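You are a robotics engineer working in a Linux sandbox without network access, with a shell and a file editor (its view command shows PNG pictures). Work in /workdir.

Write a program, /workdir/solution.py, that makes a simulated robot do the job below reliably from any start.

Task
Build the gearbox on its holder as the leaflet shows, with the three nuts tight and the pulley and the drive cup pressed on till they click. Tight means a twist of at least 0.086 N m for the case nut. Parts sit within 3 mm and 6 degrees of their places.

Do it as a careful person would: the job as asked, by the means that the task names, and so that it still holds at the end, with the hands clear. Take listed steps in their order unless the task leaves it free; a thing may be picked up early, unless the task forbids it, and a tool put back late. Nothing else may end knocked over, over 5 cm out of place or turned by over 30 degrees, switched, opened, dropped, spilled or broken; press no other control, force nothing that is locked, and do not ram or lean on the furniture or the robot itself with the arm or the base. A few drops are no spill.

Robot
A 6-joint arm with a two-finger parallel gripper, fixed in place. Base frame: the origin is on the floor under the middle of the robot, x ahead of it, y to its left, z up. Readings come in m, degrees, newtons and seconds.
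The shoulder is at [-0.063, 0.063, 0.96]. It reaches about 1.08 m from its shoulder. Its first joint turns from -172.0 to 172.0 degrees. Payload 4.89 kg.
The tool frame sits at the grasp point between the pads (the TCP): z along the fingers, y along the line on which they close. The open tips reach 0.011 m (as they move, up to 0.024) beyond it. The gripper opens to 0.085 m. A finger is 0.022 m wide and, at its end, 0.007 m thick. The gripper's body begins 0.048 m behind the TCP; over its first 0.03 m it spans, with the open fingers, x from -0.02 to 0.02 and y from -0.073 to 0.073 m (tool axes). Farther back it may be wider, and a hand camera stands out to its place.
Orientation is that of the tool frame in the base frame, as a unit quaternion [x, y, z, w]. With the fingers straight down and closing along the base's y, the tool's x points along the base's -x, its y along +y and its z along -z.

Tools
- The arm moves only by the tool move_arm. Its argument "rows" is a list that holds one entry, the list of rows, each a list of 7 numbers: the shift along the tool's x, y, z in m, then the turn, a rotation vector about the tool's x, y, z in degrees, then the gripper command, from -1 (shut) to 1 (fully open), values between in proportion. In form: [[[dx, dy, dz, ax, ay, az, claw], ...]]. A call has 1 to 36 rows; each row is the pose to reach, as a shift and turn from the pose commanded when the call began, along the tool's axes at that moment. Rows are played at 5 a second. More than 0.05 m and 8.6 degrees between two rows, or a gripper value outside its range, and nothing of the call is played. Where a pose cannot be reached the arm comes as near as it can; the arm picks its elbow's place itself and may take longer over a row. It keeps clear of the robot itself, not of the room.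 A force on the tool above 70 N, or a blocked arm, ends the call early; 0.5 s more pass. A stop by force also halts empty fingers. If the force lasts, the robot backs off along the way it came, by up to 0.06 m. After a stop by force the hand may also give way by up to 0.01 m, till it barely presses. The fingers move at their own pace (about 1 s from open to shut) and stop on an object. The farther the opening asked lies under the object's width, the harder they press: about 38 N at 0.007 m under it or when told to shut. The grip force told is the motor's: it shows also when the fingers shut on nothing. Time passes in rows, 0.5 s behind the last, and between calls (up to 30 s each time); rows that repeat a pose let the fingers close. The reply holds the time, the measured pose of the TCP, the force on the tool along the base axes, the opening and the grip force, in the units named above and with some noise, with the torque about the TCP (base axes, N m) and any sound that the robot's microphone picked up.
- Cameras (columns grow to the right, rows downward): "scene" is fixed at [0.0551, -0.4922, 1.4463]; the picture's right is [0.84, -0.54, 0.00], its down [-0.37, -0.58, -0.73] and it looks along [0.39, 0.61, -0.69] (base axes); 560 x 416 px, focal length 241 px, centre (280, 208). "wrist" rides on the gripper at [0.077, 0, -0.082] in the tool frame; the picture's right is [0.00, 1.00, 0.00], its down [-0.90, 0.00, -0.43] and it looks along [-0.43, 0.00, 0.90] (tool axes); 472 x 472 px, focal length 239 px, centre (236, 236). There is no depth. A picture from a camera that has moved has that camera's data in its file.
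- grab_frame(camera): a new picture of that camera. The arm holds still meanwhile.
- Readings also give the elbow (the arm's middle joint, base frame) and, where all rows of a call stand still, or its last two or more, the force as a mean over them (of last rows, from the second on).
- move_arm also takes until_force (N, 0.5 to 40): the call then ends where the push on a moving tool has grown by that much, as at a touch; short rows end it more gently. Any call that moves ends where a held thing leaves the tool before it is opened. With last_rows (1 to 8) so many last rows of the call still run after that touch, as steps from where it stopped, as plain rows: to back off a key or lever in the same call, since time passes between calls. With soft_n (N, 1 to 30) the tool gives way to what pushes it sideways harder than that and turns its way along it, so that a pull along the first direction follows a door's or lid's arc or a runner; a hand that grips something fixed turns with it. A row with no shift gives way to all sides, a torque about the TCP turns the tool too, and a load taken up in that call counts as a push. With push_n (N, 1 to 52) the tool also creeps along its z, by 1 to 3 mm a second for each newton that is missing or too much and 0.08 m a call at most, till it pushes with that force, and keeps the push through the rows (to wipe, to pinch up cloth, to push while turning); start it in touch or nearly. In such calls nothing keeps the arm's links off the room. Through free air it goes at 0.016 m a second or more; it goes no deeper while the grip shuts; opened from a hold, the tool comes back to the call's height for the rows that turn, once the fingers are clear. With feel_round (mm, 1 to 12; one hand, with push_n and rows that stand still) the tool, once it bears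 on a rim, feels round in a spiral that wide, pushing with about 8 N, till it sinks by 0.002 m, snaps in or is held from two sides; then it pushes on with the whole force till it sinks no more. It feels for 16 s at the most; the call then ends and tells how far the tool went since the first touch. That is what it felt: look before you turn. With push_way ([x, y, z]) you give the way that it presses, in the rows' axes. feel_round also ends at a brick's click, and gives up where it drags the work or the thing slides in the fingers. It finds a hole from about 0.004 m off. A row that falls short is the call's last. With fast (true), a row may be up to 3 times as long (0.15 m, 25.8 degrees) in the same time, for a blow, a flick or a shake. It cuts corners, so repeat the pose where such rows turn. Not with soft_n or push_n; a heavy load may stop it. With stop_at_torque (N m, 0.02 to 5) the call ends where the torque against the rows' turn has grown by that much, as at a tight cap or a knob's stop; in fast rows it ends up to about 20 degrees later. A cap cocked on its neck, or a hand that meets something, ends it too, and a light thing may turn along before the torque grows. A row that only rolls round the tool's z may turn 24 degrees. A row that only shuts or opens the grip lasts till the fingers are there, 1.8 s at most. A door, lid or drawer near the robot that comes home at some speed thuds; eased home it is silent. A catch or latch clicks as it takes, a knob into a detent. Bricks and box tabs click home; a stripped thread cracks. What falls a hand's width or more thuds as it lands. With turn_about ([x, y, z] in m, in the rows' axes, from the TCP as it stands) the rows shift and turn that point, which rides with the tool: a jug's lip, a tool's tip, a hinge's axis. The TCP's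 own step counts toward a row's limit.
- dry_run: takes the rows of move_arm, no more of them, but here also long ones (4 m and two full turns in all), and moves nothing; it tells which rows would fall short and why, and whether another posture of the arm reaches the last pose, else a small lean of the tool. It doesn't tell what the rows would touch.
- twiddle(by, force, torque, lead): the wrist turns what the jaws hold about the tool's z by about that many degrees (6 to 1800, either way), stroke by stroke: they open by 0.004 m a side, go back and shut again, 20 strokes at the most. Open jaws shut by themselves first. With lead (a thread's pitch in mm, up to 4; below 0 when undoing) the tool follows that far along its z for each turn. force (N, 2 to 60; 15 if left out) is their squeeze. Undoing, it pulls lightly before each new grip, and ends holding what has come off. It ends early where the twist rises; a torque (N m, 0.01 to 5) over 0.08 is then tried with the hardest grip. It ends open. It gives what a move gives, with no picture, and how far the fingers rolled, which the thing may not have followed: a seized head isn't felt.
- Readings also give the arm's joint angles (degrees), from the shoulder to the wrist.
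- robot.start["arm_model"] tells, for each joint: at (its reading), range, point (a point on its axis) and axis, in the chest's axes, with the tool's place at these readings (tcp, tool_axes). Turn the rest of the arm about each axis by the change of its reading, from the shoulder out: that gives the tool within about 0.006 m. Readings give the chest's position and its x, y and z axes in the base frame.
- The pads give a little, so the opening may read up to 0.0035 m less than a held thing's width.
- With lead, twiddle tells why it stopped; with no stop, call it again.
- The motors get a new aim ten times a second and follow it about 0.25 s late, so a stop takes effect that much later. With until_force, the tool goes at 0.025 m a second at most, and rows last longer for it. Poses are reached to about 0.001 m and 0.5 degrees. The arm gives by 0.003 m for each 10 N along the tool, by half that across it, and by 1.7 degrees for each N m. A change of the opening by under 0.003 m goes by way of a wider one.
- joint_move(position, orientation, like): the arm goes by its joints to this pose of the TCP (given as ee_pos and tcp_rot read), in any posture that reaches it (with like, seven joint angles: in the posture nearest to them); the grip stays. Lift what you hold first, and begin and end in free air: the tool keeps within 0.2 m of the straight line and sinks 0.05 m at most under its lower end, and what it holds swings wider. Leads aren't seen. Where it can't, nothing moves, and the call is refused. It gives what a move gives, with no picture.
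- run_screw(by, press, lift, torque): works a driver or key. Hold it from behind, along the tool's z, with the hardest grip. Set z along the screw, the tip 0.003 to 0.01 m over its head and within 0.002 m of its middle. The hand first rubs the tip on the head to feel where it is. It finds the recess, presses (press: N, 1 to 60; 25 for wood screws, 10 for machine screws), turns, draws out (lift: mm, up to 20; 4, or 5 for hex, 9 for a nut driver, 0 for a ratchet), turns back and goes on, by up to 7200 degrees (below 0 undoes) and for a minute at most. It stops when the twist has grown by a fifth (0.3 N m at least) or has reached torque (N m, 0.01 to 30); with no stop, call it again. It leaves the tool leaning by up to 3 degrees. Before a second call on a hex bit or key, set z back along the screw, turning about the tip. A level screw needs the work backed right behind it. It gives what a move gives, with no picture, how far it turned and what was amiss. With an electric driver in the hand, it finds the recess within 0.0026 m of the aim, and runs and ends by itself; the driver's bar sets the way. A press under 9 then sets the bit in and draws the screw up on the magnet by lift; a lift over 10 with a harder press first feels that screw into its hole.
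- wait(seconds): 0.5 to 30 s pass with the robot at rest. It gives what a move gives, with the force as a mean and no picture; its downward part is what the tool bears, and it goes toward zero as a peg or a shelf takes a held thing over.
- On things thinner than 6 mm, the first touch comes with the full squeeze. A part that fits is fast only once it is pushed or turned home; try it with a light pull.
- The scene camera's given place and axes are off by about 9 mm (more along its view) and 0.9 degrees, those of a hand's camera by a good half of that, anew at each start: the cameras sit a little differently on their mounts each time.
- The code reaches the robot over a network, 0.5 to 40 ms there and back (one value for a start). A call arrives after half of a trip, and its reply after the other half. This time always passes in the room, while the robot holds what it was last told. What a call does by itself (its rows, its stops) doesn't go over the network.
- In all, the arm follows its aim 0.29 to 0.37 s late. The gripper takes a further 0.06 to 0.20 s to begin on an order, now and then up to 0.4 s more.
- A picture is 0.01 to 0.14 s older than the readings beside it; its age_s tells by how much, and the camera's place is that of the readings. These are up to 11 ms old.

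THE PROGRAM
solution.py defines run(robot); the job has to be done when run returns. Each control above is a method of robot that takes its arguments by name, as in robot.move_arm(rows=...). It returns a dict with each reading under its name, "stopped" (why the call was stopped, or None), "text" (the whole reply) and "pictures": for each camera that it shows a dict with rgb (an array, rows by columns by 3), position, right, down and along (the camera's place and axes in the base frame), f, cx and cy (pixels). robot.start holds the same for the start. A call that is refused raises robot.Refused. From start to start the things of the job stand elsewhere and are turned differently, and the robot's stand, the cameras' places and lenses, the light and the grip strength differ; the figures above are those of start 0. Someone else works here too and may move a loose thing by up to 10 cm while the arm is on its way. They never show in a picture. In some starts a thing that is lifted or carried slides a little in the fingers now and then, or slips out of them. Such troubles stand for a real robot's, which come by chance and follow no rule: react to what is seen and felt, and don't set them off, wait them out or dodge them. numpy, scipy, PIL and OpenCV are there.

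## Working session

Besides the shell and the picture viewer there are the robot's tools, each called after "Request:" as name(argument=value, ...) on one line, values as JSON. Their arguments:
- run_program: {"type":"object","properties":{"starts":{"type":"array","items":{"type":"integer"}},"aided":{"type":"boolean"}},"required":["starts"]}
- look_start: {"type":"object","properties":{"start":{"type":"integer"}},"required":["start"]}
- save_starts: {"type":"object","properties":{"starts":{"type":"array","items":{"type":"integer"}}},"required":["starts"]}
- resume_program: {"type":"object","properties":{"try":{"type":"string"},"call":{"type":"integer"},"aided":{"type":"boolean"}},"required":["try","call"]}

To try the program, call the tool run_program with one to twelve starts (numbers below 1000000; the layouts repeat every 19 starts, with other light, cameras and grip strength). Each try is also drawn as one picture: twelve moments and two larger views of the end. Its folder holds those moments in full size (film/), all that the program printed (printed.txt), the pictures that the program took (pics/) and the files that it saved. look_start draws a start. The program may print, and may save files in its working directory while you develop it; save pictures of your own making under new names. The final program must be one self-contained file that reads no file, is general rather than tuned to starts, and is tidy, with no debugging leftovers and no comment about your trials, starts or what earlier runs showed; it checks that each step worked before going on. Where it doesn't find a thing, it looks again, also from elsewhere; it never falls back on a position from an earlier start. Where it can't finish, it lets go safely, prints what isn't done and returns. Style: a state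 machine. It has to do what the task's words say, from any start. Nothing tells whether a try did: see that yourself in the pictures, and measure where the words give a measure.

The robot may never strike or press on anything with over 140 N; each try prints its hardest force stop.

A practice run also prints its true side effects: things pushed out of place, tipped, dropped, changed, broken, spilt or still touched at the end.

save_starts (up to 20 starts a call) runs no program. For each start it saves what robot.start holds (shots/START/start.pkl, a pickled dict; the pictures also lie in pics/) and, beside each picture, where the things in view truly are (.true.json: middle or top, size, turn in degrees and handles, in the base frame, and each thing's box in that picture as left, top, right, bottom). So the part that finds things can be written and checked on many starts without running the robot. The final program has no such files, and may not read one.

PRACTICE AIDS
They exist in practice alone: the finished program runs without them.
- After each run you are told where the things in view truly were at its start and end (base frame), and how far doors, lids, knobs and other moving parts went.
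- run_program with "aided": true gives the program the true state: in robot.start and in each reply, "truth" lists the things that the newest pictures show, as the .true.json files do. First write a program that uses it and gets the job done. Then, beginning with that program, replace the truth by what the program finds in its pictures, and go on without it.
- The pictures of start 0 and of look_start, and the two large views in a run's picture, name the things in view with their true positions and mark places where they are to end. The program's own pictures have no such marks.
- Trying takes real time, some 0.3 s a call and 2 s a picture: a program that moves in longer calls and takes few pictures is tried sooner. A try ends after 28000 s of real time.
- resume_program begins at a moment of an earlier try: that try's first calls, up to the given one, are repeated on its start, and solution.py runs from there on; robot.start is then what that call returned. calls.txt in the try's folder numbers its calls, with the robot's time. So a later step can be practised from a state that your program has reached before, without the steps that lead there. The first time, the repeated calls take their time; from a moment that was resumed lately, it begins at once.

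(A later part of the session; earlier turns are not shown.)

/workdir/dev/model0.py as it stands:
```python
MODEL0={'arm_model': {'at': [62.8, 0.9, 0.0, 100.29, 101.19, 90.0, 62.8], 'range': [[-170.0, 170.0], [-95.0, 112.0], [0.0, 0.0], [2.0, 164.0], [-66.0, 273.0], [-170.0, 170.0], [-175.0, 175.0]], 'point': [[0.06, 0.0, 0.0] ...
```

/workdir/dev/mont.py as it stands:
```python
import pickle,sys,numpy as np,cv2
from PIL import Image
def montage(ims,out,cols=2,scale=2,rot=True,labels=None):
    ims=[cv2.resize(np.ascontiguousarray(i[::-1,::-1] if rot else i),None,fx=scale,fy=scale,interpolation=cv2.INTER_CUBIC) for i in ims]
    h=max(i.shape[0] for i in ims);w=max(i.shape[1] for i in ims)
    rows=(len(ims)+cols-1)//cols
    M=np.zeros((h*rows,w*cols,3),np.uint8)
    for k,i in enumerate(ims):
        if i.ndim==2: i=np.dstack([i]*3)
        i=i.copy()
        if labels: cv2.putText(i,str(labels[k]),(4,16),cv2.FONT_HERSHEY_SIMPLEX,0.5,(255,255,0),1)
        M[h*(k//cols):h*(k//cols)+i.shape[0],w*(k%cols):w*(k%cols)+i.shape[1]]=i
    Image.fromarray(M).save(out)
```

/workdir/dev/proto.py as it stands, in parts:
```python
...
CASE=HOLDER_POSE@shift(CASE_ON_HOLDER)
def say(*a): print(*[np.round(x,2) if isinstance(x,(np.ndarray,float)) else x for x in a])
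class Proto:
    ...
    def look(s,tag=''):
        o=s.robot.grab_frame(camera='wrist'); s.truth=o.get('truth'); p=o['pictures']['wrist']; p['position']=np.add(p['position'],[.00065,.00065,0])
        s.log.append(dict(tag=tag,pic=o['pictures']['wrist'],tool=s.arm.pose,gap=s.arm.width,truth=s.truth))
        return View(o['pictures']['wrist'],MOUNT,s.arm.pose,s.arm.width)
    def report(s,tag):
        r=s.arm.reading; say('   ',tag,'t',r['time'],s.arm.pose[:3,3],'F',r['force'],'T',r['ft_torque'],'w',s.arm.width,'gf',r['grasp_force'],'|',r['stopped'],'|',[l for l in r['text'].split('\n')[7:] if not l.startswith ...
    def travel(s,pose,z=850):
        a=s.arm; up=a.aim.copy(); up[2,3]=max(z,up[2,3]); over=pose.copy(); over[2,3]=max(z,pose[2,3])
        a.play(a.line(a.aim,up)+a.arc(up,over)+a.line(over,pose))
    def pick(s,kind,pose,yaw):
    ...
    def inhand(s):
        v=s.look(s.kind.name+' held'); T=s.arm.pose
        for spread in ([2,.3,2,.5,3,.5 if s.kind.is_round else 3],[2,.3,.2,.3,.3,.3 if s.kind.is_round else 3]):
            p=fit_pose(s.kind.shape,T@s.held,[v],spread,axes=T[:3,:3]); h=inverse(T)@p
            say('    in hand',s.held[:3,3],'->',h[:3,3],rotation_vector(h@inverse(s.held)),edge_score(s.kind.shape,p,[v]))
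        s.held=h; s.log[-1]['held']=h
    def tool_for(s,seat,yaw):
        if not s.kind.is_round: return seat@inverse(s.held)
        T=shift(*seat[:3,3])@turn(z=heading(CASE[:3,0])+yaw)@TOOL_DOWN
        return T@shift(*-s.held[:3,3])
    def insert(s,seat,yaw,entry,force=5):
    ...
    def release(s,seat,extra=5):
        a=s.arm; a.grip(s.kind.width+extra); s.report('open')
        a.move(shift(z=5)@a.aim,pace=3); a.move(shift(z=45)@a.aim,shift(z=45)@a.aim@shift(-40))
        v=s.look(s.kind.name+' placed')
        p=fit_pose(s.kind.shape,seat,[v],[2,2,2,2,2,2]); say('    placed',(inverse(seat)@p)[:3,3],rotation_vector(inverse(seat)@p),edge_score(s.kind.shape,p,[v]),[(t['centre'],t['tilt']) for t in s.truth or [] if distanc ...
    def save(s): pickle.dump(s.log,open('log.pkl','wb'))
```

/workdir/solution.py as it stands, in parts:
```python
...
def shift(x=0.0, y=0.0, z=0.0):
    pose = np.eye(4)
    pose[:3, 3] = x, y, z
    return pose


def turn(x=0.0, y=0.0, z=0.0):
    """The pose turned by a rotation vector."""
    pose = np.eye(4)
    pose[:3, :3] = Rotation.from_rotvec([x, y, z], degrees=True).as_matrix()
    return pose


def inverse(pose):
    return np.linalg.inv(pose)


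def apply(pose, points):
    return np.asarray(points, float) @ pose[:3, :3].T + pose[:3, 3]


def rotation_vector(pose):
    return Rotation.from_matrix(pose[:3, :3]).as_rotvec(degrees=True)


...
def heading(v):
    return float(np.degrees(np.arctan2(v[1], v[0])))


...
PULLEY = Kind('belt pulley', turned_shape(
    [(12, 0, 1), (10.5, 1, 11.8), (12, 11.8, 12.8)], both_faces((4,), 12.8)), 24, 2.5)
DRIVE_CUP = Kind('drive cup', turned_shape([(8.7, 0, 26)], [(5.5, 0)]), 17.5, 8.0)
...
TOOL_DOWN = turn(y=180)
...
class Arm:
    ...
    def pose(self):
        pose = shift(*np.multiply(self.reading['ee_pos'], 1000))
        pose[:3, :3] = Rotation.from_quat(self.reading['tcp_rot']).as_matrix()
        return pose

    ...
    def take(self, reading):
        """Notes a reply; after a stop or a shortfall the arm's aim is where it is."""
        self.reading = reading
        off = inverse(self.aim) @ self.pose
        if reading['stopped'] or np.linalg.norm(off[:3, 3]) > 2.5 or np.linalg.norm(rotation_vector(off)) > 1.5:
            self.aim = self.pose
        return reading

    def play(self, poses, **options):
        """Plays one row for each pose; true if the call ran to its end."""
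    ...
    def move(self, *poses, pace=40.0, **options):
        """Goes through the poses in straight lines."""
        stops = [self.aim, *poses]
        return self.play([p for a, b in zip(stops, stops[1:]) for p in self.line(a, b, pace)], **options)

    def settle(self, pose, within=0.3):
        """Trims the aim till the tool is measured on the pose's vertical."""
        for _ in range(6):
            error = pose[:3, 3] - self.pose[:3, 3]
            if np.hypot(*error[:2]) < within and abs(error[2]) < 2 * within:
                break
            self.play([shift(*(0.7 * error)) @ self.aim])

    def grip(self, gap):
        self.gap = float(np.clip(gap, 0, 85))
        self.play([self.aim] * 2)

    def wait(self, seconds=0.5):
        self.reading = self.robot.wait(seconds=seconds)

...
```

```bash
cd /workdir; cut -c1-330 runs/008_start0/printed.txt | head -90; tail -30 runs/008_start0/calls.txt
```

```text
large carrier at [503.93 327.12 741.8 ] 0.7
    gripped t 241.7 [503.7 327.4 771.7] F [-0.2, -0.1, -0.1] T [0.06, 0.01, 0.02] w 28.0 gf 37.6 | None | ['grasp_force: 37.6']
    in hand [-1.000e-02  0.000e+00  2.989e+01] -> [-0.21  0.07 30.39] [-0.02 -2.3  -0.  ] 0.62
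    in hand [-1.000e-02  0.000e+00  2.989e+01] -> [ 0.62  0.07 29.89] [-0.01 -0.09 -0.  ] 0.61
    error [ 0.84  0.27 27.41]
    down t 257.8 [583.3 335.3 806.8] F [-0.2, 0.2, -0.7] T [-0.01, 0.01, 0.01] w 28.0 gf 38.3 | stopped in row 21: the force on the tool changed by as much as was asked; the commanded pose now lies on the row's line, as far along as the tool got | []
    error [ 0.54 -0.13  0.41]
    open t 259.2 [583.3 335.3 806.8] F [1.0, -1.0, 0.0] T [0.03, -0.01, 0.01] w 33.9 gf 0.1 | None | ['grasp_force: 0.1']
    placed [0.44 0.56 0.53] [-0.06 -0.56  0.02] 0.62 [([0.583, 0.336, 0.779], 0), ([0.583, 0.335, 0.783], 0)]
small carrier at [484.89 188.46 741.98] 0.65
    gripped t 270.5 [485.  188.6 772.4] F [0.1, 0.2, -0.6] T [-0.03, 0.0, 0.04] w 20.4 gf 38.0 | None | ['grasp_force: 38.0']
    in hand [ 0.16  0.   30.42] -> [-0.59  0.38 31.19] [ 0.08 -1.93  0.  ] 0.65
    in hand [ 0.16  0.   30.42] -> [ 0.33  0.37 30.44] [ 0.03 -0.03 -0.  ] 0.63
    error [ 0.31  0.08 12.86]
    down t 284.8 [581.8 302.5 807.5] F [0.4, -0.3, 0.1] T [-0.01, 0.01, 0.04] w 20.4 gf 37.6 | stopped in row 11: the force on the tool changed by as much as was asked; the commanded pose now lies on the row's line, as far along as the tool got | []
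    error [-0.69 -0.22  0.56]
    open t 286.2 [582.7 302.2 807.4] F [1.0, -0.1, -0.3] T [-0.02, -0.01, 0.02] w 25.1 gf 0.1 | None | ['grasp_force: 0.1']
    placed [ 0.46 -0.18 -1.08] [ 0.05 -0.29  0.02] 0.65 [([0.583, 0.304, 0.77], 0), ([0.582, 0.303, 0.771], 0), ([0.583, 0.303, 0.772], 0), ([0.582, 0.303, 0.783], 0)]
small carrier at [584.69  31.84 741.88] 0.71
    gripped t 296.8 [584.7  32.  772.1] F [0.2, -0.9, 0.6] T [0.02, -0.02, 0.0] w 20.3 gf 37.8 | None | ['grasp_force: 37.8']
    in hand [ 0.12  0.   30.22] -> [-1.32e+00 -1.00e-02  3.20e+01] [-0.02 -2.21 -0.  ] 0.69
    in hand [ 0.12  0.   30.22] -> [ 0.39 -0.05 30.27] [-0.01 -0.01  0.  ] 0.68
    error [ 0.58 -0.16 27.23]
    down t 312.8 [582.8 279.2 806.8] F [0.0, -0.8, 0.1] T [-0.01, 0.03, -0.01] w 20.3 gf 38.0 | stopped in row 21: the force on the tool changed by as much as was asked; the commanded pose now lies on the row's line, as far along as the tool got | []
    error [-0.12 -0.46  0.03]
    open t 314.0 [582.7 279.2 806.8] F [-0.6, -0.4, 0.3] T [0.03, 0.0, -0.01] w 25.9 gf 0.1 | None | ['grasp_force: 0.1']
    placed [ 1.02 -0.03 -1.33] [ 0.33 -0.17  0.03] 0.59 [([0.583, 0.279, 0.783], 0), ([0.583, 0.28, 0.779], 0)]
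case nut at [579.64 447.14 741.72] 0.68
    gripped t 329.3 [579.8 446.2 773.3] F [-1.0, 0.2, 0.2] T [-0.03, 0.0, 0.0] w 15.3 gf 37.9 | None | ['grasp_force: 37.9']
    in hand [-0.16  0.   31.58] -> [-1.680e+00 -2.000e-02  3.344e+01] [ 0.02  0.22 -0.  ] 0.63
    in hand [-0.16  0.   31.58] -> [-0.47  0.   31.61] [0.01 0.   0.  ] 0.63
    error [ 0.2  -0.02  2.49]
    down t 339.2 [583.1 254.5 817.1] F [-0.5, -0.3, 0.8] T [0.01, -0.1, 0.0] w 15.3 gf 38.1 | stopped in row 8: the force on the tool changed by as much as was asked; the commanded pose now lies on the row's line, as far along as the tool got | []
    error [ 0.2  -0.02 -4.51]
time: 374.9
ee_pos: [0.5825, 0.2545, 0.816]
tcp_rot: [0.628, 0.778, -0.004, 0.003]
force: [-0.1, 0.5, -0.8]
mean force: [0.02, 0.09, 0.19]
ft_torque: [-0.02, -0.01, 0.01]
gripper_width: 0.0001
grasp_force: 30.9
joint angles: [12.9, 27.0, 0.0, 108.7, 135.6, 90.5, 90.7]
elbow: [0.2459, 0.0486, 1.342]
chest position: [0.0001, -0.0001, 0.9601]
chest axes: [[1.0, 0.0, 0.0], [0.0, 1.0, 0.0], [0.0, 0.0, 1.0]]
fingers rolled: 177.0
strokes: 2
stopped: the grip shut on nothing
[{'name': 'case nut', 'centre': [0.685, 0.232, 0.75], 'size': [0.016, 0.016, 0.015], 'yaw': 16.0, 'tilt': 0, 'foot_top_z': [0.742, 0.757]}, {'name': 'case nut', 'centre': [0.579, 0.273, 0.793], 'size': [0.016, 0.016, 0.015], 'yaw': -176.0, 'tilt': 0, 'foot_top_z': [0.786, 0.801]}, {'name': 'case nut', 'centre': [0.745, 0.216, 0.
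time: 377.1
ee_pos: [0.5825, 0.2545, 0.8161]
tcp_rot: [0.628, 0.778, -0.004, 0.003]
force: [1.0, 0.2, -0.1]
mean force: [-0.09, 0.12, -0.06]
ft_torque: [0.0, -0.01, 0.02]
gripper_width: 0.0001
grasp_force: 30.5
joint angles: [12.9, 27.0, 0.0, 108.7, 135.6, 90.5, 90.7]
elbow: [0.2459, 0.0486, 1.342]
chest position: [0.0001, -0.0001, 0.9601]
chest axes: [[1.0, 0.0, 0.0], [0.0, 1.0, 0.0], [0.0, 0.0, 1.0]]
fingers rolled: 0.0
strokes: 0
stopped: the jaws are shut, and hold nothing
[{'name': 'case nut', 'centre': [0.685, 0.232, 0.75], 'size': [0.016, 0.016, 0.015], 'yaw': 16.0, 'tilt': 0, 'foot_top_z': [0.742, 0.757]}, {'name': 'case nut', 'centre': [0.579, 0.273, 0.793], 'size': [0.016, 0.016, 0.015], 'yaw': -176.0, 'tilt': 0, 'foot_top_z': [0.786, 0.801]}, {'name': 'case nut', 'centre': [0.745, 0.216, 0.
time: 379.3
ee_pos: [0.5825, 0.2545, 0.816]
tcp_rot: [0.628, 0.778, -0.004, 0.003]
force: [0.7, 0.9, 0.1]
mean force: [0.01, 0.05, 0.1]
ft_torque: [0.01, 0.04, 0.02]
gripper_width: 0.0001
grasp_force: 30.3
joint angles: [12.9, 27.0, 0.0, 108.7, 135.6, 90.5, 90.7]
elbow: [0.2459, 0.0486, 1.342]
chest position: [0.0001, -0.0001, 0.9601]
chest axes: [[1.0, 0.0, 0.0], [0.0, 1.0, 0.0], [0.0, 0.0, 1.0]]
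fingers rolled: 0.0
strokes: 0
stopped: the jaws are shut, and hold nothing
[{'name': 'case nut', 'centre': [0.685, 0.232, 0.75], 'size': [0.016, 0.016, 0.015], 'yaw': 16.0, 'tilt': 0, 'foot_top_z': [0.742, 0.757]}, {'name': 'case nut', 'centre': [0.579, 0.273, 0.793], 'size': [0.016, 0.016, 0.015], 'yaw': -176.0, 'tilt': 0, 'foot_top_z': [0.786, 0.801]}, {'name': 'case nut', 'centre': [0.745, 0.216, 0.
249 312.8 s move_arm
250 314.0 s move_arm
251 315.0 s move_arm
252 316.2 s move_arm
253 316.2 s grab_frame
254 320.3 s move_arm
255 320.3 s grab_frame
256 321.6 s move_arm
257 321.6 s grab_frame
258 322.9 s move_arm
259 323.7 s move_arm
260 324.5 s move_arm
261 325.3 s move_arm
262 326.1 s move_arm
263 326.9 s move_arm
264 327.7 s move_arm
265 329.3 s move_arm
266 330.5 s move_arm
267 335.2 s move_arm
268 335.2 s grab_frame
269 336.4 s move_arm
270 337.2 s move_arm
271 339.2 s move_arm
272 339.2 s grab_frame
273 374.9 s twiddle
274 375.0 s grab_frame
275 377.1 s twiddle
276 377.1 s grab_frame
277 379.3 s twiddle
278 379.3 s grab_frame
```

View /workdir/runs/008_start0/film.png

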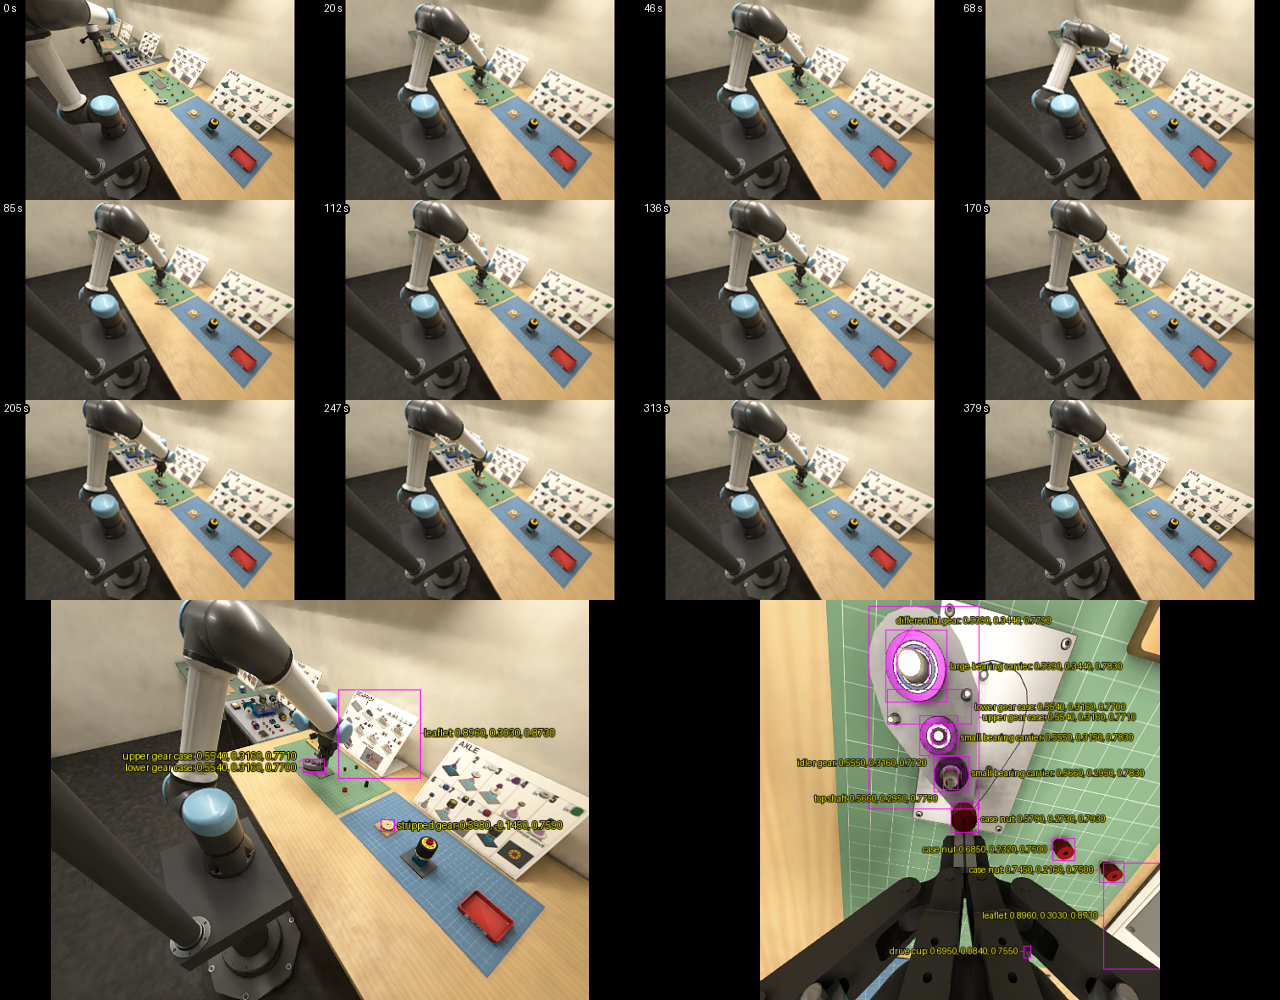

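```bash
cd /workdir && python - <<'E'
import sys;sys.path.insert(0,'dev')
from mont import *
L=pickle.load(open('runs/008_start0/log.pkl','rb'))
print([l['tag'] for l in L])
ims=[l['pic']['rgb'] for l in L if l['tag'] in('case nut held','nut on','twiddled')][:3]
ims=[(255*(i/255)**.6).astype(np.uint8) for i in ims]
montage([i[:330,90:382] for i in ims],'/tmp/a.png',3,2,rot=False)
E
ls runs/008_start0/film
```

```text
['large carrier top', 'large carrier pre', 'large carrier held', 'large carrier placed', 'small carrier top', 'small carrier pre', 'small carrier held', 'small carrier placed', 'small carrier top', 'small carrier pre', 'small carrier held', 'small carrier placed', 'case nut top', 'case nut pre', 'case nut held', 'nut on', 'twiddled', 'twiddled', 'twiddled']
00_0s.png
01_20s.png
02_46s.png
03_68s.png
04_85s.png
05_112s.png
06_136s.png
07_170s.png
08_205s.png
09_247s.png
10_313s.png
11_379s.png
```

View /tmp/a.png

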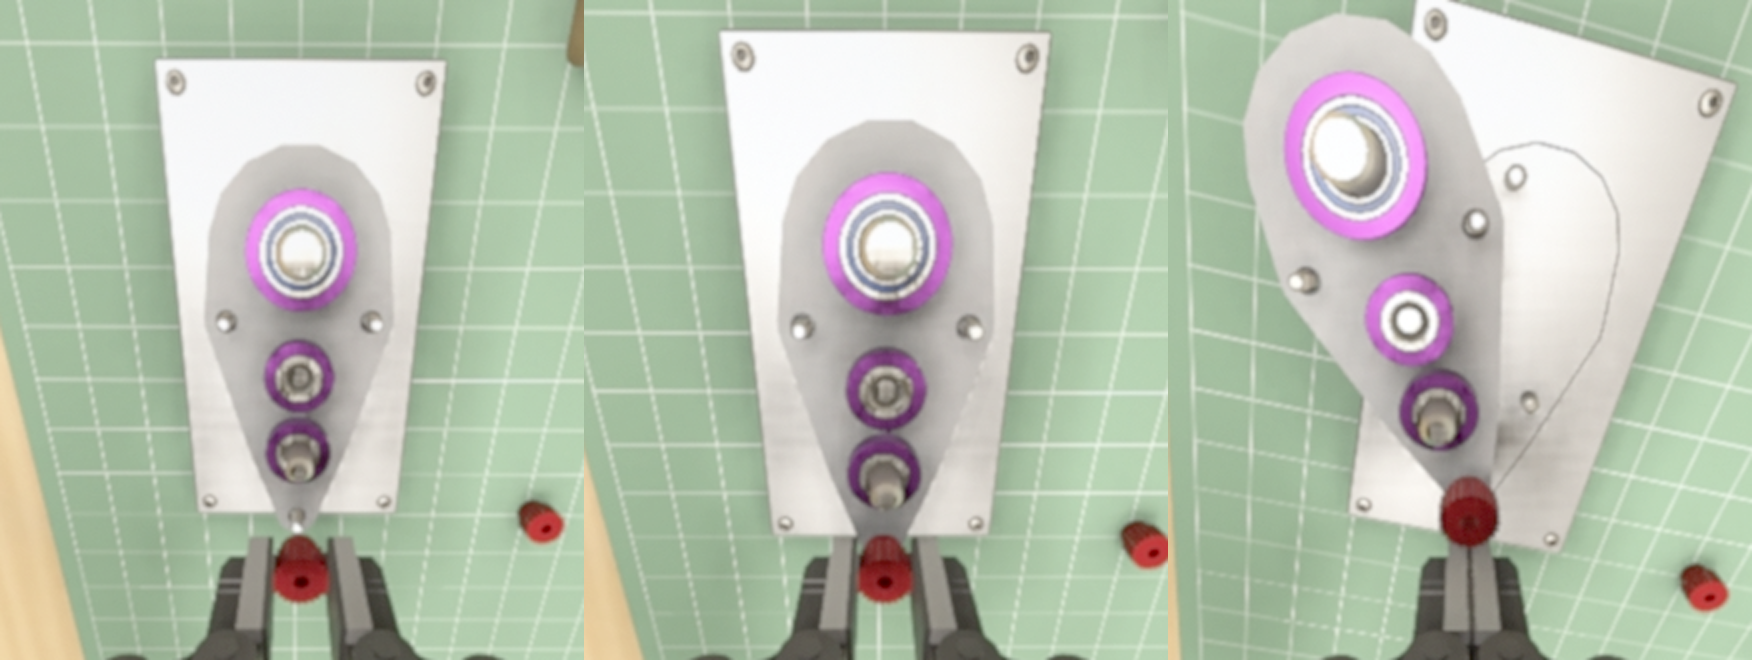

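```bash
cd /workdir && cat > dev/main3.py <<'E'
def run(robot):
    s=Proto(robot); a=s.arm; a.gap=0
    T=a.pose; 
    def torque(n=4):
        v=[]
        for _ in range(n):
            a.wait(0.5); v.append(a.reading['ft_torque'][2])
        return np.mean(v)
    def roll(to,step=22.5,**o):
        now=heading((inverse(T)@a.aim)[:3,0]); n=int(np.ceil(abs(to-now)/step-.01))
        base=a.aim.copy()
        return a.play([base@turn(z=(to-now)*k/n) for k in range(1,n+1)],**o)
    def nut():
        s.look('nut'); return [(t['centre'],t['yaw'],t['foot_top_z'],t['tilt']) for t in s.truth if ('nut' in t['name'] and t['centre'][2]>.77) or 'lower' in t['name']]
    try:
        print(a.reading['text']); print(nut())
        roll(45); s.report('first'); print(nut())
        for k in range(40):
            a.grip(20.6); roll(-45); a.grip(12.3); gf=a.reading['grasp_force']
            ok=roll(45,stop_at_torque=0.06); s.report('stroke %d'%k)
            if k%3==0 or not ok: print(nut())
            if not ok: break
        print('torque',torque())
        a.grip(20.6); print('open torque',torque()); roll(-45); a.grip(0); print('torque',torque())
        for ang in np.arange(-42,46,3):
            roll(ang); print(ang,round(heading((inverse(T)@a.pose)[:3,0]),1),round(torque(2),3),a.reading['force'],[l for l in a.reading['text'].split('\n') if 'sound' in l or 'crack' in l], nut() if ang%15==0 else '')
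    finally:
        s.save()
E
cat src/a_*.py src/b_*.py src/c_*.py src/e_*.py dev/model0.py dev/proto.py dev/main3.py > solution.py
```

```text
(no output)
```

Request:
resume_program(try="008_start0", call=272, aided=true)

```text
start 0: the program ran to its end; ended at 570 s after 219 calls; force stops 0; side effects: gear nut is still touched; picture: runs/009_start0/film.png
truly, at the start (base frame, m): lower gear case middle [0.552, 0.575, 0.762], turned -7.0 degrees; upper gear case middle [0.454, 0.082, 0.752], turned 157.0 degrees; differential gear middle [0.727, 0.533, 0.765], turned 99.0 degrees; large bearing carrier middle [0.504, 0.327, 0.748], turned -11.0 degrees; small ball bearing middle [0.587, 0.498, 0.745], turned -140.0 degrees; idler gear middle [0.612, 0.2, 0.758], turned -97.0 degrees; small bearing carrier middle [0.585, 0.032, 0.748], turned -143.0 degrees; small ball bearing middle [0.665, 0.289, 0.745], turned -96.0 degrees; top shaft middle [0.701, 0.329, 0.765], turned 70.0 degrees; small bearing carrier middle [0.485, 0.188, 0.748], turned -20.0 degrees; case nut middle [0.58, 0.447, 0.75], turned 145.0 degrees; case nut middle [0.745, 0.216, 0.75], turned 55.0 degrees; belt pulley middle [0.592, 0.109, 0.748], turned 20.0 degrees
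truly, at the end (base frame, m): lower gear case middle [0.583, 0.304, 0.77], turned -91.0 degrees; upper gear case middle [0.583, 0.304, 0.771], turned -91.0 degrees; differential gear middle [0.583, 0.336, 0.779], turned -13.0 degrees; large bearing carrier middle [0.583, 0.336, 0.783], turned -122.0 degrees; idler gear middle [0.583, 0.303, 0.772], turned 149.0 degrees; small bearing carrier middle [0.582, 0.28, 0.783], turned 105.0 degrees; top shaft middle [0.582, 0.28, 0.779], turned -40.0 degrees; small bearing carrier middle [0.583, 0.303, 0.783], turned -121.0 degrees; case nut middle [0.685, 0.232, 0.75], turned 16.0 degrees; case nut middle [0.582, 0.254, 0.789], turned -7.0 degrees; case nut middle [0.745, 0.216, 0.75], turned 55.0 degrees; belt pulley middle [0.592, 0.109, 0.748], turned 20.0 degrees; drive cup middle [0.695, 0.084, 0.755], turned 40.0 degrees; leaflet middle [0.896, 0.303, 0.873], turned -90.0 degrees; stripped gear middle [0.598, -0.145, 0.759], turned -90.0 degrees
0.8] T [-0.02, -0.01, 0.02] w 15.7 gf 14.5 | None | []
    stroke 20 t 453.7 [583.2 254.6 817.3] F [1.3, -0.9, 0.7] T [0.0, -0.02, 0.02] w 15.6 gf 15.0 | None | []
    stroke 21 t 458.9 [583.3 254.8 817.3] F [-0.5, -2.6, -0.8] T [-0.05, 0.01, 0.0] w 15.4 gf 14.7 | None | []
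[([0.583, 0.304, 0.771], -90.0, [0.75, 0.791], 0), ([0.583, 0.254, 0.79], 168.0, [0.782, 0.797], 0)]
    stroke 22 t 464.2 [583.2 254.8 817.1] F [0.9, -0.3, -0.2] T [0.0, -0.01, -0.01] w 15.7 gf 14.5 | None | []
    stroke 23 t 469.2 [583.2 254.7 817. ] F [1.7, 0.6, 0.2] T [-0.04, 0.0, -0.04] w 15.5 gf 14.8 | stopped in row 4: the torque grew by the amount asked; the commanded pose is now the measured one | []
[([0.583, 0.304, 0.77], -90.0, [0.75, 0.791], 0), ([0.583, 0.254, 0.789], 30.0, [0.782, 0.797], 0)]
torque -0.0225
open torque 0.005
torque 0.04
-42 -42.5 0.015 [-0.7, -0.4, 0.0] [] 
-39 -39.8 0.03 [-0.7, -1.0, 0.6] [] 
-36 -36.6 0.025 [-1.2, 0.0, 0.8] [] 
-33 -33.8 0.04 [-1.3, 0.2, 0.3] [] 
-30 -30.5 0.06 [-0.5, 0.4, -0.3] [] [([0.583, 0.304, 0.771], -90.0, [0.75, 0.791], 0), ([0.583, 0.254, 0.789], 15.0, [0.782, 0.797], 0)]
-27 -27.7 0.05 [-0.6, -0.1, -0.6] [] 
-24 -24.5 0.045 [-0.4, -0.2, -0.3] [] 
-21 -21.8 0.05 [-1.2, -0.5, 0.4] [] 
-18 -18.8 0.025 [-0.9, -0.4, 0.3] [] 
-15 -15.8 0.04 [-1.0, 0.2, -0.4] [] [([0.583, 0.304, 0.771], -91.0, [0.75, 0.791], 0), ([0.582, 0.254, 0.789], 5.0, [0.782, 0.797], 0)]
-12 -13.1 0.055 [-1.5, 0.0, -0.4] [] 
-9 -9.9 0.06 [-0.2, -0.3, -0.1] [] 
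-6 -7.0 0.075 [0.2, 0.9, 0.5] [] 
-3 -3.6 0.045 [-0.9, -1.2, -0.4] [] 
0 -0.6 0.06 [-0.1, 0.2, 0.2] [] [([0.583, 0.304, 0.77], -91.0, [0.75, 0.791], 0), ([0.582, 0.254, 0.789], -2.0, [0.782, 0.797], 0)]
3 2.5 0.05 [-0.4, -0.3, -0.3] [] 
6 5.3 0.05 [-0.3, 0.0, -0.4] [] 
9 8.4 0.055 [-0.4, 0.1, -0.7] [] 
12 11.4 0.055 [-0.5, 0.4, 0.6] [] 
15 14.3 0.045 [-0.9, 0.4, 0.4] [] [([0.583, 0.304, 0.77], -91.0, [0.75, 0.791], 0), ([0.582, 0.254, 0.789], -3.0, [0.782, 0.797], 0)]
18 17.2 0.055 [-0.3, 0.2, -1.0] [] 
21 20.2 0.045 [0.9, 0.0, -0.1] [] 
24 23.1 0.035 [0.8, 0.0, 0.1] [] 
27 26.4 0.085 [0.7, -0.5, -0.4] [] 
30 29.3 0.045 [-0.5, -0.4, 0.6] [] [([0.583, 0.304, 0.77], -91.0, [0.75, 0.791], 0), ([0.582, 0.254, 0.789], -5.0, [0.782, 0.797], 0)]
33 32.4 0.03 [-0.4, 0.4, 0.4] [] 
36 35.3 0.04 [0.7, 0.5, -1.1] [] 
39 38.2 0.085 [-0.3, 0.1, 0.0] [] 
42 41.1 0.05 [1.1, 0.4, -0.2] [] 
45 44.1 0.08 [1.3, -0.3, 0.8] [] [([0.583, 0.304, 0.77], -91.0, [0.75, 0.791], 0), ([0.582, 0.254, 0.789], -7.0, [0.782, 0.797], 0)]
```

```bash
cd /workdir; cut -c1-300 runs/009_start0/printed.txt
```

```text
taken
[([0.583, 0.304, 0.771], -90.0, [0.75, 0.791], 0), ([0.583, 0.254, 0.794], 35.0, [0.786, 0.801], 0)]
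    first t 340.5 [583.  254.7 817.4] F [-0.4, -1.4, -1.0] T [0.02, -0.07, 0.03] w 15.5 gf 37.5 | None | []
[([0.583, 0.304, 0.771], -91.0, [0.75, 0.791], 0), ([0.583, 0.254, 0.794], -11.0, [0.786, 0.801], 0)]
    stroke 0 t 345.9 [583.1 254.7 817.2] F [0.3, -0.8, 0.3] T [-0.02, -0.03, -0.02] w 15.4 gf 14.8 | None | []
[([0.583, 0.304, 0.77], -90.0, [0.75, 0.791], 0), ([0.583, 0.254, 0.793], -100.0, [0.786, 0.801], 0)]
    stroke 1 t 351.4 [582.7 254.6 817.6] F [-0.1, 0.4, -0.4] T [-0.05, 0.02, -0.01] w 15.4 gf 14.2 | None | []
    stroke 2 t 356.7 [582.5 254.5 817.5] F [-0.4, -2.7, -0.1] T [-0.1, 0.03, 0.04] w 15.8 gf 14.5 | None | []
    stroke 3 t 362.0 [583.  254.9 817.1] F [-0.7, -0.1, 0.8] T [-0.02, 0.0, -0.01] w 15.8 gf 14.8 | None | []
[([0.583, 0.304, 0.77], -90.0, [0.75, 0.791], 0), ([0.583, 0.254, 0.793], -11.0, [0.785, 0.8], 0)]
    stroke 4 t 367.3 [583.1 254.4 817.9] F [0.2, -0.4, -0.3] T [-0.03, -0.06, -0.02] w 15.4 gf 14.6 | None | []
    stroke 5 t 372.9 [583.1 254.4 817.9] F [0.9, 0.0, -0.4] T [0.03, -0.01, 0.0] w 15.6 gf 14.4 | None | []
    stroke 6 t 378.1 [583.1 254.3 817.8] F [0.3, -0.1, -0.3] T [-0.01, -0.01, 0.03] w 15.6 gf 14.7 | None | []
[([0.583, 0.304, 0.77], -90.0, [0.75, 0.791], 0), ([0.583, 0.254, 0.792], 79.0, [0.785, 0.8], 0)]
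    stroke 7 t 383.4 [583.1 254.5 817.4] F [0.3, -0.8, 0.1] T [-0.02, 0.03, -0.02] w 15.5 gf 14.8 | None | []
    stroke 8 t 388.8 [583.1 254.3 817.4] F [-0.2, -0.3, -0.5] T [0.0, 0.0, 0.0] w 15.5 gf 14.6 | None | []
    stroke 9 t 394.0 [583.1 254.4 817.2] F [-0.8, 0.1, -0.9] T [-0.03, -0.01, 0.0] w 15.3 gf 14.2 | None | []
[([0.583, 0.304, 0.77], -90.0, [0.75, 0.791], 0), ([0.583, 0.254, 0.792], 168.0, [0.784, 0.799], 0)]
    stroke 10 t 399.2 [582.9 254.4 817.4] F [-0.5, 0.5, 0.1] T [-0.02, 0.05, -0.01] w 15.6 gf 14.7 | None | []
    stroke 11 t 404.6 [582.8 254.4 817.2] F [0.1, -1.0, -0.7] T [0.04, 0.05, 0.0] w 15.7 gf 14.2 | None | []
    stroke 12 t 409.9 [583.2 254.7 817.1] F [-0.7, -0.4, -0.2] T [0.03, -0.01, 0.03] w 15.6 gf 14.8 | None | []
[([0.583, 0.304, 0.77], -90.0, [0.75, 0.791], 0), ([0.583, 0.254, 0.791], -102.0, [0.784, 0.799], 0)]
    stroke 13 t 415.4 [582.8 254.7 817. ] F [-0.6, -0.8, 0.3] T [-0.04, 0.04, 0.0] w 15.5 gf 14.4 | None | []
    stroke 14 t 420.6 [582.7 254.6 816.9] F [0.2, -0.1, 0.7] T [-0.02, 0.0, -0.02] w 15.5 gf 14.1 | None | []
    stroke 15 t 426.4 [583.  254.8 817.3] F [-0.5, -0.2, -0.5] T [-0.02, -0.05, 0.03] w 15.6 gf 14.4 | None | []
[([0.583, 0.304, 0.771], -90.0, [0.75, 0.791], 0), ([0.583, 0.254, 0.791], -12.0, [0.783, 0.798], 0)]
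    stroke 16 t 431.6 [583.1 254.7 817.2] F [-0.2, -0.2, 0.0] T [0.01, 0.0, 0.03] w 15.7 gf 14.5 | None | []
    stroke 17 t 437.0 [582.9 254.6 817. ] F [0.1, -0.6, -0.3] T [0.0, -0.03, -0.03] w 15.6 gf 14.3 | None | []
    stroke 18 t 442.4 [582.7 254.6 817. ] F [0.3, -0.8, -0.1] T [0.0, 0.01, 0.0] w 15.3 gf 14.9 | None | []
[([0.583, 0.304, 0.771], -90.0, [0.75, 0.791], 0), ([0.583, 0.254, 0.79], 78.0, [0.783, 0.798], 0)]
    stroke 19 t 447.9 [583.  254.6 817.8] F [-1.2, 0.0, 0.8] T [-0.02, -0.01, 0.02] w 15.7 gf 14.5 | None | []
    stroke 20 t 453.7 [583.2 254.6 817.3] F [1.3, -0.9, 0.7] T [0.0, -0.02, 0.02] w 15.6 gf 15.0 | None | []
    stroke 21 t 458.9 [583.3 254.8 817.3] F [-0.5, -2.6, -0.8] T [-0.05, 0.01, 0.0] w 15.4 gf 14.7 | None | []
[([0.583, 0.304, 0.771], -90.0, [0.75, 0.791], 0), ([0.583, 0.254, 0.79], 168.0, [0.782, 0.797], 0)]
    stroke 22 t 464.2 [583.2 254.8 817.1] F [0.9, -0.3, -0.2] T [0.0, -0.01, -0.01] w 15.7 gf 14.5 | None | []
    stroke 23 t 469.2 [583.2 254.7 817. ] F [1.7, 0.6, 0.2] T [-0.04, 0.0, -0.04] w 15.5 gf 14.8 | stopped in row 4: the torque grew by the amount asked; the commanded pose is now the measured one | []
[([0.583, 0.304, 0.77], -90.0, [0.75, 0.791], 0), ([0.583, 0.254, 0.789], 30.0, [0.782, 0.797], 0)]
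torque -0.0225
open torque 0.005
torque 0.04
-42 -42.5 0.015 [-0.7, -0.4, 0.0] [] 
-39 -39.8 0.03 [-0.7, -1.0, 0.6] [] 
-36 -36.6 0.025 [-1.2, 0.0, 0.8] [] 
-33 -33.8 0.04 [-1.3, 0.2, 0.3] [] 
-30 -30.5 0.06 [-0.5, 0.4, -0.3] [] [([0.583, 0.304, 0.771], -90.0, [0.75, 0.791], 0), ([0.583, 0.254, 0.789], 15.0, [0.782, 0.797], 0)]
-27 -27.7 0.05 [-0.6, -0.1, -0.6] [] 
-24 -24.5 0.045 [-0.4, -0.2, -0.3] [] 
-21 -21.8 0.05 [-1.2, -0.5, 0.4] [] 
-18 -18.8 0.025 [-0.9, -0.4, 0.3] [] 
-15 -15.8 0.04 [-1.0, 0.2, -0.4] [] [([0.583, 0.304, 0.771], -91.0, [0.75, 0.791], 0), ([0.582, 0.254, 0.789], 5.0, [0.782, 0.797], 0)]
-12 -13.1 0.055 [-1.5, 0.0, -0.4] [] 
-9 -9.9 0.06 [-0.2, -0.3, -0.1] [] 
-6 -7.0 0.075 [0.2, 0.9, 0.5] [] 
-3 -3.6 0.045 [-0.9, -1.2, -0.4] [] 
0 -0.6 0.06 [-0.1, 0.2, 0.2] [] [([0.583, 0.304, 0.77], -91.0, [0.75, 0.791], 0), ([0.582, 0.254, 0.789], -2.0, [0.782, 0.797], 0)]
3 2.5 0.05 [-0.4, -0.3, -0.3] [] 
6 5.3 0.05 [-0.3, 0.0, -0.4] [] 
9 8.4 0.055 [-0.4, 0.1, -0.7] [] 
12 11.4 0.055 [-0.5, 0.4, 0.6] [] 
15 14.3 0.045 [-0.9, 0.4, 0.4] [] [([0.583, 0.304, 0.77], -91.0, [0.75, 0.791], 0), ([0.582, 0.254, 0.789], -3.0, [0.782, 0.797], 0)]
18 17.2 0.055 [-0.3, 0.2, -1.0] [] 
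21 20.2 0.045 [0.9, 0.0, -0.1] [] 
24 23.1 0.035 [0.8, 0.0, 0.1] [] 
27 26.4 0.085 [0.7, -0.5, -0.4] [] 
30 29.3 0.045 [-0.5, -0.4, 0.6] [] [([0.583, 0.304, 0.77], -91.0, [0.75, 0.791], 0), ([0.582, 0.254, 0.789], -5.0, [0.782, 0.797], 0)]
33 32.4 0.03 [-0.4, 0.4, 0.4] [] 
36 35.3 0.04 [0.7, 0.5, -1.1] [] 
39 38.2 0.085 [-0.3, 0.1, 0.0] [] 
42 41.1 0.05 [1.1, 0.4, -0.2] [] 
45 44.1 0.08 [1.3, -0.3, 0.8] [] [([0.583, 0.304, 0.77], -91.0, [0.75, 0.791], 0), ([0.582, 0.254, 0.789], -7.0, [0.782, 0.797], 0)]
```

```bash
cd /workdir && cat > dev/main4.py <<'E'
def run(robot):
    s=Proto(robot); a=s.arm; a.gap=0
    def nut():
        s.look('nut'); return [(t['name'][:5],t['centre'],t['yaw'],t['tilt']) for t in s.truth if ('nut' in t['name'] and t['centre'][2]>.77) or 'lower' in t['name']]
    def rows(T,steps,**o):
        back=inverse(a.aim); R=[]
        for ang,dz,gap in steps:
            P=T@shift(z=dz)@turn(z=ang); st=back@P
            R.append([*map(float,st[:3,3]/1000),*map(float,rotation_vector(st)),gap/42.5-1])
        a.aim=P; a.gap=gap
        return not a.take(robot.move_arm(rows=[R],**o))['stopped']
    def now(T): return heading((inverse(T)@a.aim)[:3,0])
    def sweep(a0,a1,gap,step=22.5,dz=0):
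        n=max(1,int(np.ceil(abs(a1-a0)/step-.01))); return [(a0+(a1-a0)*k/n,dz,gap) for k in range(1,n+1)]
    def rundown(T,half,count):
        for k in range(count):
            st=[(now(T),0,20.6)]+sweep(now(T),-half,20.6)+[(-half,0,12.3)]+sweep(-half,half,12.3)
            st+=[(half,0,20.6)]+sweep(half,-half,20.6)+[(-half,0,12.3)]+sweep(-half,half,12.3)
            ok=rows(T,st,stop_at_torque=0.06); s.report('strokes %d'%k)
            if k%4==0 or not ok: print(now(T),nut())
            if not ok: break
    def regrip(T,half,dz):
        rows(T,[(now(T),0,20.6)]+sweep(now(T),-half,20.6,8)+[(-half,dz,20.6),(-half,dz,20.6),(-half,dz,0),(-half,dz,0)])
    try:
        T=a.pose
        rundown(T,45,15)
        for tq in (.06,.08,.10,.12,.15,.2,.25,.3,.4):
            regrip(T,45,2.5); before=nut()[-1][2]
            ok=rows(T,sweep(-45,45,0,5,2.5),stop_at_torque=tq); s.report('tq %.2f'%tq); print('  rolled',round(now(T)+45),'nut',before,nut())
        a.grip(21); a.move(shift(z=40)@a.aim)
        for kind,p,u,gz in [(PULLEY,(591.8,109.6,742),56,2.5),(DRIVE_CUP,(695.4,84.1,742),0,13)]:
            kind.grip_z=gz
            s.pick(kind,shift(*p),20); seat=CASE@shift(u,0,38.5)
            s.travel(shift(z=28)@s.tool_for(seat,0),880); s.inhand(); T=s.tool_for(seat,0)
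            a.move(shift(z=15)@T,pace=6); a.settle(shift(z=15)@T); say('    error',a.pose[:3,3]-T[:3,3])
            for f in (4,10,20):
                a.move(shift(z=-8)@T,pace=1.5,until_force=f); s.report('down %d'%f); say('    error',a.pose[:3,3]-T[:3,3])
                s.look('down'); print([t for t in s.truth if t['name']==kind.name])
            s.release(seat)
            P=shift(*apply(seat,[0,0,kind.shape.corners[:,2].max()+24]))@turn(z=heading(CASE[:3,0]))@TOOL_DOWN
            a.gap=8 if kind is PULLEY else 0; a.move(shift(z=20)@P,pace=15)
            for f in (10,20,30,40):
                a.move(shift(z=-14)@P,pace=1.5,until_force=f); s.report('press %d'%f); say('    error',a.pose[:3,3]-P[:3,3])
                s.look('down'); print([t for t in s.truth if t['name']==kind.name])
            a.move(shift(z=40)@P); s.look('done')
    finally:
        s.save()
E
cat src/a_*.py src/b_*.py src/c_*.py src/e_*.py dev/model0.py dev/proto.py dev/main4.py > solution.py
```

```text
(no output)
```

Request:
resume_program(try="008_start0", call=272, aided=true)

```text
start 0: the program ran to its end; ended at 576 s after 135 calls; force stops 0; side effects: none; picture: runs/010_start0/film.png
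truly, at the start (base frame, m): lower gear case middle [0.552, 0.575, 0.762], turned -7.0 degrees; upper gear case middle [0.454, 0.082, 0.752], turned 157.0 degrees; differential gear middle [0.727, 0.533, 0.765], turned 99.0 degrees; large bearing carrier middle [0.504, 0.327, 0.748], turned -11.0 degrees; small ball bearing middle [0.587, 0.498, 0.745], turned -140.0 degrees; idler gear middle [0.612, 0.2, 0.758], turned -97.0 degrees; small bearing carrier middle [0.585, 0.032, 0.748], turned -143.0 degrees; small ball bearing middle [0.665, 0.289, 0.745], turned -96.0 degrees; top shaft middle [0.701, 0.329, 0.765], turned 70.0 degrees; small bearing carrier middle [0.485, 0.188, 0.748], turned -20.0 degrees; case nut middle [0.58, 0.447, 0.75], turned 145.0 degrees; case nut middle [0.745, 0.216, 0.75], turned 55.0 degrees; belt pulley middle [0.592, 0.109, 0.748], turned 20.0 degrees
truly, at the end (base frame, m): lower gear case middle [0.583, 0.304, 0.77], turned -91.0 degrees; upper gear case middle [0.583, 0.304, 0.771], turned -90.0 degrees; large bearing carrier middle [0.583, 0.336, 0.783], turned -123.0 degrees; small bearing carrier middle [0.583, 0.303, 0.783], turned -129.0 degrees; case nut middle [0.685, 0.232, 0.75], turned 16.0 degrees; case nut middle [0.745, 0.216, 0.75], turned 55.0 degrees; drive cup middle [0.583, 0.336, 0.803], turned -71.0 degrees; leaflet middle [0.896, 0.303, 0.873], turned -90.0 degrees
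': [0.79, 0.816]}]
    down 10 t 555.0 [583.3 336.4 827.1] F [0.1, 0.5, 0.0] T [0.01, -0.02, 0.0] w 17.4 gf 37.5 | stopped in row 5: the force on the tool changed by as much as was asked; the commanded pose now lies on the row's line, as far along as the tool got | []
    error [0.34 0.02 0.84]
[{'name': 'drive cup', 'centre': [0.583, 0.336, 0.803], 'size': [0.018, 0.018, 0.026], 'yaw': -71.0, 'tilt': 0, 'foot_top_z': [0.79, 0.816]}]
    down 20 t 556.8 [583.3 336.3 826.9] F [-1.5, -0.8, 20.4] T [0.0, 0.06, -0.04] w 17.4 gf 37.7 | None | []
    error [ 0.34 -0.08  0.64]
[{'name': 'drive cup', 'centre': [0.583, 0.336, 0.802], 'size': [0.018, 0.018, 0.026], 'yaw': -71.0, 'tilt': 0, 'foot_top_z': [0.789, 0.815]}]
    open t 558.9 [583.2 336.3 827.1] F [0.4, -0.4, -0.2] T [-0.02, 0.02, 0.03] w 22.1 gf 0.1 | None | ['grasp_force: 0.1']
    placed [ 0.45  0.58 -0.37] [ 0.11 -0.19  0.01] 0.47 [([0.583, 0.336, 0.783], 0), ([0.583, 0.336, 0.803], 0)]
    press 10 t 566.5 [583.4 336.8 839.5] F [0.2, -0.2, -0.1] T [0.0, -0.02, -0.01] w 0.0 gf 28.7 | stopped in row 18: the force on the tool changed by as much as was asked; the commanded pose now lies on the row's line, as far along as the tool got | []
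    error [0.57 0.75 1.  ]
[{'name': 'drive cup', 'centre': [0.584, 0.336, 0.803], 'size': [0.018, 0.018, 0.026], 'yaw': -71.0, 'tilt': 0, 'foot_top_z': [0.79, 0.816]}]
    press 20 t 568.9 [583.8 336.5 839.5] F [-0.4, 0.3, 1.8] T [-0.03, 0.01, 0.01] w 0.0 gf 28.1 | stopped in row 9: the force on the tool changed by as much as was asked; the commanded pose now lies on the row's line, as far along as the tool got | []
    error [0.97 0.45 1.  ]
[{'name': 'drive cup', 'centre': [0.584, 0.336, 0.803], 'size': [0.018, 0.018, 0.026], 'yaw': -71.0, 'tilt': 0, 'foot_top_z': [0.79, 0.816]}]
    press 30 t 571.9 [583.2 336.8 839.5] F [-0.7, 0.2, 2.2] T [0.02, 0.0, 0.0] w 0.0 gf 29.7 | stopped in row 11: the force on the tool changed by as much as was asked; the commanded pose now lies on the row's line, as far along as the tool got | []
    error [0.37 0.75 1.  ]
[{'name': 'drive cup', 'centre': [0.583, 0.336, 0.803], 'size': [0.018, 0.018, 0.026], 'yaw': -71.0, 'tilt': 0, 'foot_top_z': [0.789, 0.816]}]
    press 40 t 574.7 [583.9 337.1 839.1] F [-1.8, -3.2, 33.9] T [-0.15, 0.17, 0.01] w 0.0 gf 28.2 | None | []
    error [1.07 1.05 0.6 ]
[{'name': 'drive cup', 'centre': [0.584, 0.336, 0.802], 'size': [0.018, 0.018, 0.026], 'yaw': -71.0, 'tilt': 0, 'foot_top_z': [0.789, 0.815]}]
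```

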